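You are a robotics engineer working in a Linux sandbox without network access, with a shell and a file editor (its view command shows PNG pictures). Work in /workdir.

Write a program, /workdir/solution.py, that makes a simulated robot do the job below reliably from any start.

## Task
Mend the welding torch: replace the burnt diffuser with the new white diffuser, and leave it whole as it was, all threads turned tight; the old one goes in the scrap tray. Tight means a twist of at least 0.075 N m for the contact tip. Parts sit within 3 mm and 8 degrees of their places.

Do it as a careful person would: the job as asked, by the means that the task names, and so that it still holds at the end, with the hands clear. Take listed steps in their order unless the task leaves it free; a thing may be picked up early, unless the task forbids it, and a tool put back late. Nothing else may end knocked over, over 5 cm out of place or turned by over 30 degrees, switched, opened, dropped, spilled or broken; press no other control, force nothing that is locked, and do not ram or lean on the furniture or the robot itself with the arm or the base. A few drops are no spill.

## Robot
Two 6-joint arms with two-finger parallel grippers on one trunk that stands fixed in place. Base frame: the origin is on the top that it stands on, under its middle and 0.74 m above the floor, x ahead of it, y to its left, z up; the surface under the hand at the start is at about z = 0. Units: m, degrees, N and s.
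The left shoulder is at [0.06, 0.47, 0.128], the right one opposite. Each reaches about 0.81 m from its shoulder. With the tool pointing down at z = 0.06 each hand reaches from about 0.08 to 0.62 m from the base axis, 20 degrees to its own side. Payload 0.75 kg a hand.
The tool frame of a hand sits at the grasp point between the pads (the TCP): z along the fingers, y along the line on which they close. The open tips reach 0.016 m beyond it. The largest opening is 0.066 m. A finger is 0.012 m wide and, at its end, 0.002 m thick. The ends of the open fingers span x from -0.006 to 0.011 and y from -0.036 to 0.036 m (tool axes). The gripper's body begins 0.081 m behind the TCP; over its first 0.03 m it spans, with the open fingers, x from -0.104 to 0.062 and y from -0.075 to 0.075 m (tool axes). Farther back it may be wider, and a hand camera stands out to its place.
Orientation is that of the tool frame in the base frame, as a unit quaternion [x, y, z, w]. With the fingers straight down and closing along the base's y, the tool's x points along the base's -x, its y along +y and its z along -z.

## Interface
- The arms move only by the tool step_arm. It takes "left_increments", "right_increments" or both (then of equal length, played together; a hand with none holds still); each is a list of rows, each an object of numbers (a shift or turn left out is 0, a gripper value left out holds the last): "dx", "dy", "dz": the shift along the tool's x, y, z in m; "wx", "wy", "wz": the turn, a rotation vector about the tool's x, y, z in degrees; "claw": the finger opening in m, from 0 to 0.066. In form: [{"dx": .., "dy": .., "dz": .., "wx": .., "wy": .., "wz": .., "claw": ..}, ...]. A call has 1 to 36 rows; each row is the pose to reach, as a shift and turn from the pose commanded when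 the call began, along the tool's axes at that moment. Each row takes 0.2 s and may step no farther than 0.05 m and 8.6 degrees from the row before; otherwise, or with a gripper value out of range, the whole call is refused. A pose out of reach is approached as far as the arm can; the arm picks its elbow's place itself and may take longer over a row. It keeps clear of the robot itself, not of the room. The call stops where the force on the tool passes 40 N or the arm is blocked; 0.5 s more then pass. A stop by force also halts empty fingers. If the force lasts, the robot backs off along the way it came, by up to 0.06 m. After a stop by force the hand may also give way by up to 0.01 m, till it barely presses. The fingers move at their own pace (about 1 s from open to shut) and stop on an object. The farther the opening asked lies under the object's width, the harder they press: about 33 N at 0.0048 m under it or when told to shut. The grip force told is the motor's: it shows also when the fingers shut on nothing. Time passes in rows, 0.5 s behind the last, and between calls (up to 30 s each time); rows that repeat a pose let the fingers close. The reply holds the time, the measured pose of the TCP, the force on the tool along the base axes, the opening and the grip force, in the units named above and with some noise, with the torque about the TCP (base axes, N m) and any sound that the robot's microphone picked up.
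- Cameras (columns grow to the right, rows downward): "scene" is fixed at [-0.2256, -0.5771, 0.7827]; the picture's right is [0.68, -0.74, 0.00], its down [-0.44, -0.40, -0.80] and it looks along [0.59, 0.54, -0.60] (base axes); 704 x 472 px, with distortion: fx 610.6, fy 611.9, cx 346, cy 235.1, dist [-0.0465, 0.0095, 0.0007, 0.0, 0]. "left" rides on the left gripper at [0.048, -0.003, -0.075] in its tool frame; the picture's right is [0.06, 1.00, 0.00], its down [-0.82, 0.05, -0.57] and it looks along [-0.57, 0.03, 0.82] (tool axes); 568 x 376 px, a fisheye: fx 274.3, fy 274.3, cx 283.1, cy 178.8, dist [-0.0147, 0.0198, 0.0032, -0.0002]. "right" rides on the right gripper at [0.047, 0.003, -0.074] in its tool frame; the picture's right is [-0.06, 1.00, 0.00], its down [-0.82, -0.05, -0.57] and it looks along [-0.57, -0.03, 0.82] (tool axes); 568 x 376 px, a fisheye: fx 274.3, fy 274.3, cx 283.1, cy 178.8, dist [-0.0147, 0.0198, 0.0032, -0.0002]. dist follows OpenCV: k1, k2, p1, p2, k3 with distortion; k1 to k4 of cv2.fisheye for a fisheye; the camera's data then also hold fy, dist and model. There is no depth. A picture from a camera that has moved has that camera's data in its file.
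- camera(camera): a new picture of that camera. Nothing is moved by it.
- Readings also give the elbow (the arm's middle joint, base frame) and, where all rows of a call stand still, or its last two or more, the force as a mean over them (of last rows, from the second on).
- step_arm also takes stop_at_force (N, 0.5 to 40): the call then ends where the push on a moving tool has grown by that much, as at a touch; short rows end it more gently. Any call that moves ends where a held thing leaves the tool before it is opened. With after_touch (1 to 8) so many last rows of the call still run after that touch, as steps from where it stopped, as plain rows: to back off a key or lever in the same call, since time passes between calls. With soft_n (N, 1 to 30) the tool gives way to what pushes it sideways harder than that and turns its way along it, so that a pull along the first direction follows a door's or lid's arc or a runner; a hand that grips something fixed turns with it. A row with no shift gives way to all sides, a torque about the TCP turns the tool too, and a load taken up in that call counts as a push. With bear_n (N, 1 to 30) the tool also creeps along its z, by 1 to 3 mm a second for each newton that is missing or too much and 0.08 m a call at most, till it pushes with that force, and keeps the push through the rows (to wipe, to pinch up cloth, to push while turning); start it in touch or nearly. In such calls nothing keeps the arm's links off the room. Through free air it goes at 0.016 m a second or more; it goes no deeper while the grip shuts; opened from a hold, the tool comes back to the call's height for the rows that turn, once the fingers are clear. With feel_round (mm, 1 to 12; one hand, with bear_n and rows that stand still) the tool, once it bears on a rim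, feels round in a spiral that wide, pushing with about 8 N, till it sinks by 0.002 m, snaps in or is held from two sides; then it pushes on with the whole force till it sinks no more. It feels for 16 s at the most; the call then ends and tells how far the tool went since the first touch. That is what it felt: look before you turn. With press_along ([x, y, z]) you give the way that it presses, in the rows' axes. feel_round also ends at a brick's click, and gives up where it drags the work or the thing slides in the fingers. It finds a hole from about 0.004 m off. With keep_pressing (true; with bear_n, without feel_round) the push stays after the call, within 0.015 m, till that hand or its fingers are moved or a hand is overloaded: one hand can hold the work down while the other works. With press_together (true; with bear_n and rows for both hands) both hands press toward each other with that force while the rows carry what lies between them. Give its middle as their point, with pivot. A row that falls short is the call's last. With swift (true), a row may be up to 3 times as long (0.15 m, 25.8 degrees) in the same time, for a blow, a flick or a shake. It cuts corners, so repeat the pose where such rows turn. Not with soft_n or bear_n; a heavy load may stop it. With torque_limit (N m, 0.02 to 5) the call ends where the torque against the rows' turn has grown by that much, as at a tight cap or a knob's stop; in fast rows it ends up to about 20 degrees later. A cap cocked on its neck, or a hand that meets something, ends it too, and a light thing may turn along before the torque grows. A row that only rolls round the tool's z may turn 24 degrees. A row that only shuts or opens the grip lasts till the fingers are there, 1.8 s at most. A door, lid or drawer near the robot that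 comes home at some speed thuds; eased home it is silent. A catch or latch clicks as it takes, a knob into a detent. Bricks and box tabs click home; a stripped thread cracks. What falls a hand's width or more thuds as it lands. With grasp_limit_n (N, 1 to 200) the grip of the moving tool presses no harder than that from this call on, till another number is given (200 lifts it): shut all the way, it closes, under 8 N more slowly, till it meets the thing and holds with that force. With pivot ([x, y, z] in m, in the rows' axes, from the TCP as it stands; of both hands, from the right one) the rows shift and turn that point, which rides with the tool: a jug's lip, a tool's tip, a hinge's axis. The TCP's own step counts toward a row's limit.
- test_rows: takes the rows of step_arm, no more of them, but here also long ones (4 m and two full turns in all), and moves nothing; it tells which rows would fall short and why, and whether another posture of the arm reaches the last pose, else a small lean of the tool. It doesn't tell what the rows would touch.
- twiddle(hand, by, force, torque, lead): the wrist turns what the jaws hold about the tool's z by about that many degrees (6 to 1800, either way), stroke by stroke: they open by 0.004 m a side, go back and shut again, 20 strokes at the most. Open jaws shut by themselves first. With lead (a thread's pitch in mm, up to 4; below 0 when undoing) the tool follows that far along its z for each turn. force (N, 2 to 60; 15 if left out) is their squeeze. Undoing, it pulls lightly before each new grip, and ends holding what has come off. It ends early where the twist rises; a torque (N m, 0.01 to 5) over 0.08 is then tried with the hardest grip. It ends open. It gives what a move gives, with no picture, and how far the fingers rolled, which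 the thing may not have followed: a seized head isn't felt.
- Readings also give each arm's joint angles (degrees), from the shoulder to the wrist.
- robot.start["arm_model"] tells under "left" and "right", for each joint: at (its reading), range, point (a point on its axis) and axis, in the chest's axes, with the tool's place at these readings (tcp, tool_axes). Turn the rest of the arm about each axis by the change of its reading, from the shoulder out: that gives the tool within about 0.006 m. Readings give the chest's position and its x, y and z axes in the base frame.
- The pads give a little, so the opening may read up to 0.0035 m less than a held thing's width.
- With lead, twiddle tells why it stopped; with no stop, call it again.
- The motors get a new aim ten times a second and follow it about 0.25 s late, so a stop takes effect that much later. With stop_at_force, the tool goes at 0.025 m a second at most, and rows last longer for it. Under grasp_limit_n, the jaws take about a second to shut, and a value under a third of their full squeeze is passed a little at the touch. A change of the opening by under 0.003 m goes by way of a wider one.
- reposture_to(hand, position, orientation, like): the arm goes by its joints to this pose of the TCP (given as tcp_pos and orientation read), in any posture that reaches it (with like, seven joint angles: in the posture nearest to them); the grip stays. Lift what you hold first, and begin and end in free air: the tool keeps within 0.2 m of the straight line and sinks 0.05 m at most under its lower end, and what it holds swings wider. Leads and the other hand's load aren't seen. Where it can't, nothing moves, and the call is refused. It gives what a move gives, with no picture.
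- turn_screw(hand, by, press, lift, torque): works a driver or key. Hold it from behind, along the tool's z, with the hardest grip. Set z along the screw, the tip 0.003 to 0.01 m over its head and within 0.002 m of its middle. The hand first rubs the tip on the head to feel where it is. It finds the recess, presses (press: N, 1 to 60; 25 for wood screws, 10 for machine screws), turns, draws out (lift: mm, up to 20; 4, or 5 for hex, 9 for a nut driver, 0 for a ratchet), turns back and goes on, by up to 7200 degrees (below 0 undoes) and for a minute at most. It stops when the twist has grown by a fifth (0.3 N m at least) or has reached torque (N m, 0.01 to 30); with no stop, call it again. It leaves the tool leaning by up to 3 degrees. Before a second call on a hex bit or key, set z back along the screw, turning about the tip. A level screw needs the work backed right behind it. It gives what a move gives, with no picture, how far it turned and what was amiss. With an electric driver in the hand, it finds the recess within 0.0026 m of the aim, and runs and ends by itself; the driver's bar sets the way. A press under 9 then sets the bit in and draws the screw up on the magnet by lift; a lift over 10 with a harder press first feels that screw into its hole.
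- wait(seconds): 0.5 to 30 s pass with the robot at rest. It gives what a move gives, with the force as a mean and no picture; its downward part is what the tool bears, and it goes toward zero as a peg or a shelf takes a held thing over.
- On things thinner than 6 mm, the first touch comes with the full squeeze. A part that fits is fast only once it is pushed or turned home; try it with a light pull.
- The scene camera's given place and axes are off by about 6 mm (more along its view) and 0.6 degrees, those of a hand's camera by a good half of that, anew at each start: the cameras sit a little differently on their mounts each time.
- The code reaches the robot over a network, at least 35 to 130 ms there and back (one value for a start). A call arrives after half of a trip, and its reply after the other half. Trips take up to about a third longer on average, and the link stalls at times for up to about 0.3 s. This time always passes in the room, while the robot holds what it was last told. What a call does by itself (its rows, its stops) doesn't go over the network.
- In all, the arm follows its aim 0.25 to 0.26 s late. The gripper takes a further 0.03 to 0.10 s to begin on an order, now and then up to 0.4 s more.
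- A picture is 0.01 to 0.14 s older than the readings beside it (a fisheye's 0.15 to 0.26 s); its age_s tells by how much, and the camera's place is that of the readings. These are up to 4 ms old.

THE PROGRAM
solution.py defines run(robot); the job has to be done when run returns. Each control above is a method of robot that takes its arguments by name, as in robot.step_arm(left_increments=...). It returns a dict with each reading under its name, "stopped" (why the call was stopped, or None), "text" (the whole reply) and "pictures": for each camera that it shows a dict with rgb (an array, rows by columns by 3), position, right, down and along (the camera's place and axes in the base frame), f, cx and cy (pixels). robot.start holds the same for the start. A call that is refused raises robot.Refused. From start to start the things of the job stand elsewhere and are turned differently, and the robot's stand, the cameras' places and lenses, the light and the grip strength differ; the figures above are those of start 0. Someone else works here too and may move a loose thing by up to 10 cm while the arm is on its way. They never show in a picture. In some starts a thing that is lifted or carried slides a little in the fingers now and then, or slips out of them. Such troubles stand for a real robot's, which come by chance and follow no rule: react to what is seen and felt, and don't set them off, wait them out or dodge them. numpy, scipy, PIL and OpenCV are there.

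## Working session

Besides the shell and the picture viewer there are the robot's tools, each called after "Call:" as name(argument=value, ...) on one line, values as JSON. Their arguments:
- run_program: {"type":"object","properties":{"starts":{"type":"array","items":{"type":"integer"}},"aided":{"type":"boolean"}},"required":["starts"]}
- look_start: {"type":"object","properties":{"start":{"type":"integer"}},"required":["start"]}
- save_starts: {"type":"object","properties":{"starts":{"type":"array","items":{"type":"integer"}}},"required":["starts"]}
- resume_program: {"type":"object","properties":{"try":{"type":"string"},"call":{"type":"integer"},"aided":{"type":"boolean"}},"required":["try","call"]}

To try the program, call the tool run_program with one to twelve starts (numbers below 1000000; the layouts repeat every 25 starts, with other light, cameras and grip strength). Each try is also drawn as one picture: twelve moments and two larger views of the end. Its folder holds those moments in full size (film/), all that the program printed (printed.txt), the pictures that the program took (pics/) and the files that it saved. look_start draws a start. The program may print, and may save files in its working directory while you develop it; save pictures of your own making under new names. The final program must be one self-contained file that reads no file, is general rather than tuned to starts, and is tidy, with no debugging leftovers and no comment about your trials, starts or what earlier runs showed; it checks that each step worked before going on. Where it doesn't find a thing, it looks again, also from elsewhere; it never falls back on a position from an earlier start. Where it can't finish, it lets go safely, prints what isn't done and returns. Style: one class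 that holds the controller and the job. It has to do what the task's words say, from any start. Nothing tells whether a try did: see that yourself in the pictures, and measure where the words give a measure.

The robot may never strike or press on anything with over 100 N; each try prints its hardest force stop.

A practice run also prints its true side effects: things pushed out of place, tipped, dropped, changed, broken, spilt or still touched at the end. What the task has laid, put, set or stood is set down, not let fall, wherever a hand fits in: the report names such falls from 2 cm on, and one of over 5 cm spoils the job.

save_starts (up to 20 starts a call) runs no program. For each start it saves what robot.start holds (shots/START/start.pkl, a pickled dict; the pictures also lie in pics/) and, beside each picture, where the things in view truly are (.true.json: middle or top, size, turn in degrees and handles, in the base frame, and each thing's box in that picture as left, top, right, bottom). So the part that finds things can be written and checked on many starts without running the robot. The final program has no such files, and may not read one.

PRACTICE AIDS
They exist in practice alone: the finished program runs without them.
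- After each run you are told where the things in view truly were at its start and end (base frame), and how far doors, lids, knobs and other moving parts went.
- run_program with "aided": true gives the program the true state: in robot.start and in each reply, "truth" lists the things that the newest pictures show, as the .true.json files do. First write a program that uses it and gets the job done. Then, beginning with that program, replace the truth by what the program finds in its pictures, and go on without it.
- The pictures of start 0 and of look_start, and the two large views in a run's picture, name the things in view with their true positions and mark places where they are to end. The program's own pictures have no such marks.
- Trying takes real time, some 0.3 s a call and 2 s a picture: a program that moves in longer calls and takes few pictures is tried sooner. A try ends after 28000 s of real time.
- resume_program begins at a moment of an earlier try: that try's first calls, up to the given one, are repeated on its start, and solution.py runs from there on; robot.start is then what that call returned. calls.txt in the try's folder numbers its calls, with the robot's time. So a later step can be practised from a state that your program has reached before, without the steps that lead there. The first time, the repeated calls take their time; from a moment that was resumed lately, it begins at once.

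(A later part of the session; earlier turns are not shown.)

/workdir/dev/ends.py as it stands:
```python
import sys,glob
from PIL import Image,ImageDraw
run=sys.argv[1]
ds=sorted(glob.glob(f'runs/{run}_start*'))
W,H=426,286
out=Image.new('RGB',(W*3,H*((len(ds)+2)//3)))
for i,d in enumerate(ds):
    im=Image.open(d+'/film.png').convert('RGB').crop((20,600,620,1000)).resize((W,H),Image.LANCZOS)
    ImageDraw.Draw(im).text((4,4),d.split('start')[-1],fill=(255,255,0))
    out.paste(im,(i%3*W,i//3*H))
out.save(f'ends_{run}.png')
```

View /workdir/ends_046.png

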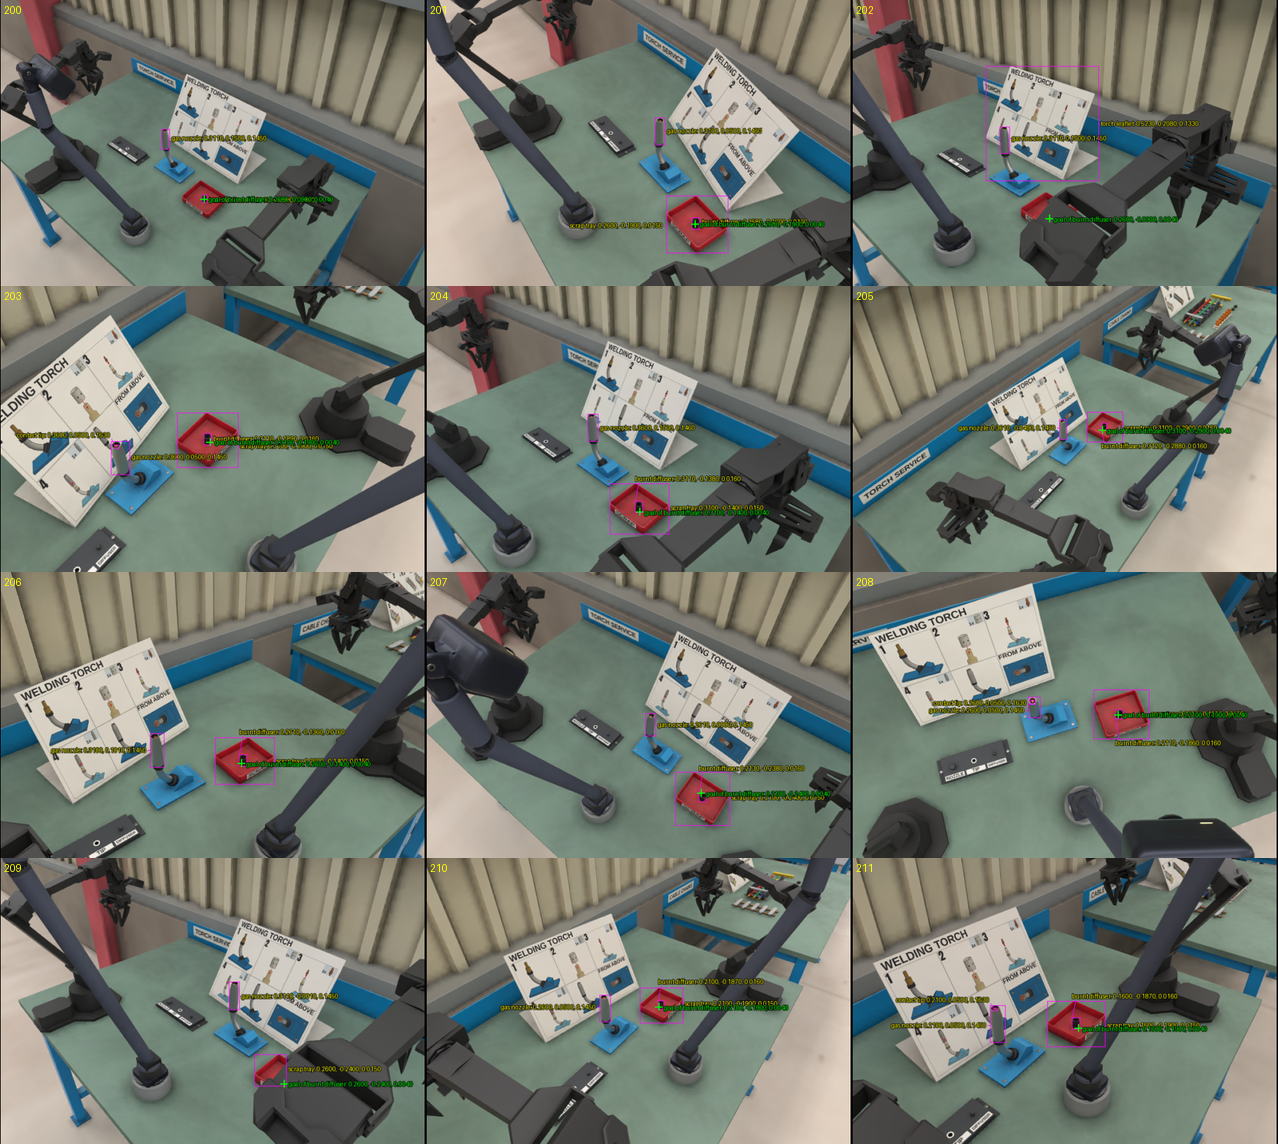

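Call:
run_program(starts=[212,213,214,215,216,217,218,219,220,221,222,223])

```text
start 212: the program ran to its end; ended at 685 s after 485 calls; force stops 0; side effects: none; picture: runs/047_start212/film.png
truly, at the start (base frame, m): white diffuser middle [0.438, 0.155, 0.012], turned -164.0 degrees; gas nozzle middle [0.36, 0.1, 0.145], turned -90.0 degrees; torch scrap top [0.31, -0.14, 0.004], turned -90.0 degrees
truly, at the end (base frame, m): contact tip middle [0.36, 0.1, 0.163], turned 150.0 degrees; gas nozzle middle [0.36, 0.1, 0.145], turned -94.0 degrees; burnt diffuser middle [0.311, -0.136, 0.016], turned -148.0 degrees; torch scrap top [0.31, -0.14, 0.004], turned -90.0 degrees; scrap tray middle [0.31, -0.14, 0.015], turned -90.0 degrees
The torch is mended.

start 213: the program ran to its end; ended at 628 s after 409 calls; force stops 0; side effects: none; picture: runs/047_start213/film.png
truly, at the start (base frame, m): white diffuser middle [0.349, 0.047, 0.012], turned -129.0 degrees; contact tip middle [0.26, 0.0, 0.163], turned -90.0 degrees; gas nozzle middle [0.26, 0.0, 0.145], turned -90.0 degrees; torch scrap top [0.21, -0.24, 0.004], turned -90.0 degrees; scrap tray middle [0.21, -0.24, 0.015], turned -90.0 degrees; torch leaflet middle [0.506, 0.097, 0.133], turned -90.0 degrees
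truly, at the end (base frame, m): white diffuser middle [0.26, 0.0, 0.137], turned -105.0 degrees; gas nozzle middle [0.26, 0.001, 0.145], turned -95.0 degrees; burnt diffuser middle [0.212, -0.24, 0.016], turned -112.0 degrees; torch scrap top [0.21, -0.24, 0.004], turned -90.0 degrees; scrap tray middle [0.21, -0.24, 0.015], turned -90.0 degrees
The torch is mended.

start 214: the program ran to its end; ended at 757 s after 501 calls; force stops 0; side effects: none; picture: runs/047_start214/film.png
truly, at the start (base frame, m): white diffuser middle [0.257, 0.003, 0.02], turned 95.0 degrees; contact tip middle [0.26, 0.1, 0.163], turned -90.0 degrees; gas nozzle middle [0.26, 0.1, 0.145], turned -90.0 degrees; torch scrap top [0.21, -0.14, 0.004], turned -90.0 degrees; torch leaflet middle [0.429, 0.115, 0.133], turned -93.0 degrees; scrap tray middle [0.21, -0.14, 0.015], turned -90.0 degrees
truly, at the end (base frame, m): contact tip middle [0.26, 0.1, 0.163], turned 149.0 degrees; gas nozzle middle [0.26, 0.099, 0.145], turned -94.0 degrees; burnt diffuser middle [0.211, -0.136, 0.016], turned -140.0 degrees; torch scrap top [0.21, -0.14, 0.004], turned -90.0 degrees; scrap tray middle [0.21, -0.14, 0.015], turned -90.0 degrees
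The torch is mended.

start 215: the program ran to its end; ended at 637 s after 422 calls; force stops 0; side effects: none; picture: runs/047_start215/film.png
truly, at the start (base frame, m): white diffuser middle [0.096, 0.183, 0.012], turned 60.0 degrees; contact tip middle [0.21, 0.05, 0.163], turned -90.0 degrees; gas nozzle middle [0.21, 0.05, 0.145], turned -90.0 degrees; torch scrap top [0.16, -0.19, 0.004], turned -90.0 degrees; torch leaflet middle [0.47, 0.033, 0.133], turned -91.0 degrees; scrap tray middle [0.16, -0.19, 0.015], turned -90.0 degrees
truly, at the end (base frame, m): contact tip middle [0.21, 0.05, 0.163], turned 149.0 degrees; gas nozzle middle [0.21, 0.05, 0.145], turned -87.0 degrees; burnt diffuser middle [0.158, -0.187, 0.016], turned -100.0 degrees; torch scrap top [0.16, -0.19, 0.004], turned -90.0 degrees; scrap tray middle [0.16, -0.19, 0.015], turned -90.0 degrees
The torch is mended.

start 216: the program ran to its end; ended at 684 s after 448 calls; force stops 0; side effects: none; picture: runs/047_start216/film.png
truly, at the start (base frame, m): white diffuser middle [0.386, 0.059, 0.012], turned 9.0 degrees; contact tip middle [0.31, 0.0, 0.163], turned -90.0 degrees; gas nozzle middle [0.31, 0.0, 0.145], turned -90.0 degrees; torch scrap top [0.26, -0.24, 0.004], turned -90.0 degrees; scrap tray middle [0.26, -0.24, 0.015], turned -90.0 degrees; torch leaflet middle [0.597, -0.044, 0.133], turned -87.0 degrees
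truly, at the end (base frame, m): white diffuser middle [0.311, 0.0, 0.137], turned -9.0 degrees; contact tip middle [0.31, 0.0, 0.163], turned 111.0 degrees; gas nozzle middle [0.31, 0.001, 0.145], turned -91.0 degrees; burnt diffuser middle [0.26, -0.242, 0.016], turned -101.0 degrees; torch scrap top [0.26, -0.24, 0.004], turned -90.0 degrees; scrap tray middle [0.26, -0.24, 0.015], turned -90.0 degrees
The torch is mended.

start 217: the program ran to its end; ended at 663 s after 458 calls; force stops 0; side effects: none; picture: runs/047_start217/film.png
truly, at the start (base frame, m): white diffuser middle [0.297, 0.293, 0.012], turned 52.0 degrees; contact tip middle [0.26, 0.15, 0.163], turned -90.0 degrees; gas nozzle middle [0.26, 0.15, 0.145], turned -90.0 degrees; torch scrap top [0.21, -0.09, 0.004], turned -90.0 degrees; torch leaflet middle [0.478, 0.271, 0.133], turned -106.0 degrees
truly, at the end (base frame, m): contact tip middle [0.26, 0.15, 0.163], turned 150.0 degrees; gas nozzle middle [0.26, 0.15, 0.146], turned -85.0 degrees; burnt diffuser middle [0.209, -0.089, 0.016], turned -39.0 degrees; torch scrap top [0.21, -0.09, 0.004], turned -90.0 degrees; torch leaflet middle [0.478, 0.271, 0.133], turned -106.0 degrees
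The torch is mended.

start 218: the program ran to its end; ended at 702 s after 436 calls; force stops 0; side effects: none; picture: runs/047_start218/film.png
truly, at the start (base frame, m): white diffuser middle [0.281, 0.05, 0.012], turned 22.0 degrees; contact tip middle [0.26, 0.0, 0.163], turned -90.0 degrees; gas nozzle middle [0.26, 0.0, 0.145], turned -90.0 degrees; torch scrap top [0.21, -0.24, 0.004], turned -90.0 degrees; scrap tray middle [0.21, -0.24, 0.015], turned -90.0 degrees; torch leaflet middle [0.54, 0.039, 0.133], turned -90.0 degrees
truly, at the end (base frame, m): white diffuser middle [0.26, 0.0, 0.137], turned -60.0 degrees; gas nozzle middle [0.26, 0.001, 0.145], turned -107.0 degrees; burnt diffuser middle [0.209, -0.238, 0.016], turned -81.0 degrees; torch scrap top [0.21, -0.24, 0.004], turned -90.0 degrees; scrap tray middle [0.21, -0.24, 0.015], turned -90.0 degrees
The torch is mended.

start 219: the program ran to its end; ended at 696 s after 451 calls; force stops 0; side effects: none; picture: runs/047_start219/film.png
truly, at the start (base frame, m): white diffuser middle [0.264, 0.22, 0.012], turned -4.0 degrees; contact tip middle [0.36, 0.05, 0.163], turned -90.0 degrees; gas nozzle middle [0.36, 0.05, 0.145], turned -90.0 degrees; torch scrap top [0.31, -0.19, 0.004], turned -90.0 degrees; scrap tray middle [0.31, -0.19, 0.015], turned -90.0 degrees; torch leaflet middle [0.55, 0.161, 0.133], turned -91.0 degrees
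truly, at the end (base frame, m): contact tip middle [0.36, 0.05, 0.163], turned 150.0 degrees; gas nozzle middle [0.36, 0.05, 0.145], turned -88.0 degrees; burnt diffuser middle [0.311, -0.191, 0.016], turned -101.0 degrees; torch scrap top [0.31, -0.19, 0.004], turned -90.0 degrees; scrap tray middle [0.31, -0.19, 0.015], turned -90.0 degrees
The torch is mended.

start 220: the program ran to its end; ended at 608 s after 411 calls; force stops 0; side effects: none; picture: runs/047_start220/film.png
truly, at the start (base frame, m): white diffuser middle [0.344, 0.162, 0.012], turned -3.0 degrees; contact tip middle [0.31, 0.05, 0.163], turned -90.0 degrees; gas nozzle middle [0.31, 0.05, 0.145], turned -90.0 degrees; torch scrap top [0.26, -0.19, 0.004], turned -90.0 degrees; scrap tray middle [0.26, -0.19, 0.015], turned -90.0 degrees; torch leaflet middle [0.522, 0.129, 0.133], turned -96.0 degrees
truly, at the end (base frame, m): contact tip middle [0.31, 0.05, 0.163], turned 150.0 degrees; gas nozzle middle [0.31, 0.05, 0.145], turned -90.0 degrees; burnt diffuser middle [0.26, -0.188, 0.016], turned -99.0 degrees; torch scrap top [0.26, -0.19, 0.004], turned -90.0 degrees; scrap tray middle [0.26, -0.19, 0.015], turned -90.0 degrees
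The torch is mended.

start 221: the program ran to its end; ended at 692 s after 492 calls; force stops 0; side effects: none; picture: runs/047_start221/film.png
truly, at the start (base frame, m): white diffuser middle [0.273, 0.214, 0.026], turned 166.0 degrees; contact tip middle [0.31, 0.1, 0.163], turned -90.0 degrees; gas nozzle middle [0.31, 0.1, 0.145], turned -90.0 degrees; torch scrap top [0.26, -0.14, 0.004], turned -90.0 degrees; torch leaflet middle [0.484, 0.173, 0.133], turned -88.0 degrees
truly, at the end (base frame, m): contact tip middle [0.31, 0.1, 0.163], turned 150.0 degrees; gas nozzle middle [0.31, 0.1, 0.146], turned -90.0 degrees; burnt diffuser middle [0.26, -0.139, 0.016], turned -100.0 degrees; torch scrap top [0.26, -0.14, 0.004], turned -90.0 degrees; torch leaflet middle [0.484, 0.173, 0.133], turned -88.0 degrees
The torch is mended.

start 222: the program ran to its end; ended at 792 s after 498 calls; force stops 0; side effects: none; picture: runs/047_start222/film.png
truly, at the start (base frame, m): white diffuser middle [0.165, 0.305, 0.012], turned -153.0 degrees; contact tip middle [0.26, 0.15, 0.163], turned -90.0 degrees; gas nozzle middle [0.26, 0.15, 0.145], turned -90.0 degrees; torch scrap top [0.21, -0.09, 0.004], turned -90.0 degrees; torch leaflet middle [0.52, 0.217, 0.133], turned -94.0 degrees
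truly, at the end (base frame, m): contact tip middle [0.26, 0.15, 0.163], turned 150.0 degrees; gas nozzle middle [0.261, 0.149, 0.145], turned -95.0 degrees; burnt diffuser middle [0.211, -0.089, 0.016], turned -49.0 degrees; torch scrap top [0.21, -0.09, 0.004], turned -90.0 degrees; torch leaflet middle [0.52, 0.217, 0.133], turned -94.0 degrees
The torch is mended.

start 223: the program ran to its end; ended at 663 s after 455 calls; force stops 0; side effects: none; picture: runs/047_start223/film.png
truly, at the start (base frame, m): white diffuser middle [0.322, 0.154, 0.012], turned 158.0 degrees; contact tip middle [0.26, 0.1, 0.163], turned -90.0 degrees; gas nozzle middle [0.26, 0.1, 0.145], turned -90.0 degrees; torch scrap top [0.21, -0.14, 0.004], turned -90.0 degrees; torch leaflet middle [0.501, 0.126, 0.133], turned -82.0 degrees
truly, at the end (base frame, m): contact tip middle [0.26, 0.1, 0.163], turned 150.0 degrees; gas nozzle middle [0.26, 0.1, 0.145], turned -84.0 degrees; burnt diffuser middle [0.208, -0.141, 0.016], turned -49.0 degrees; torch scrap top [0.21, -0.14, 0.004], turned -90.0 degrees; scrap tray middle [0.21, -0.14, 0.015], turned -90.0 degrees
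The torch is mended.
```

```bash
cd /workdir && python3 dev/ends.py 047; md5sum solution.py final_v3.py runs/047_start223/solution.py; cat runs/04[67]_start*/printed.txt | sort | uniq -c
```

```text
70f9fd9f15462e4940327101cfda5552  solution.py
70f9fd9f15462e4940327101cfda5552  final_v3.py
70f9fd9f15462e4940327101cfda5552  runs/047_start223/solution.py
     24 The torch is mended.
      1 Trouble: the fingers missed the new diffuser
      2 Trouble: the new diffuser is no longer where it was
      1 Trouble: the nozzle slipped out of the fingers
      1 Trouble: the right arm was stopped
```

View /workdir/ends_047.png

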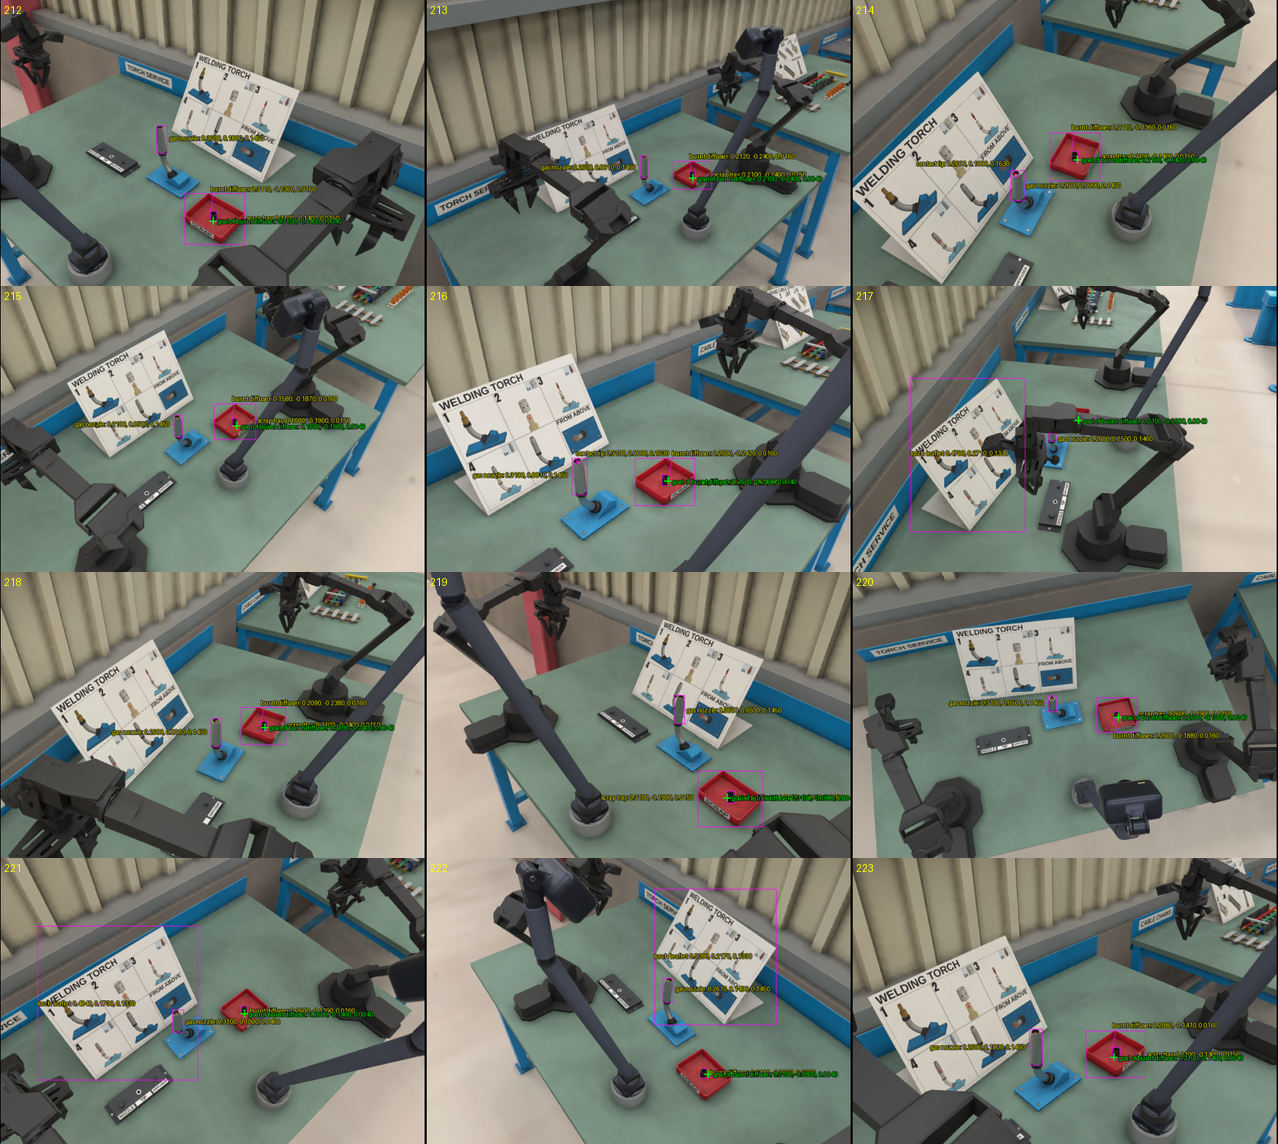

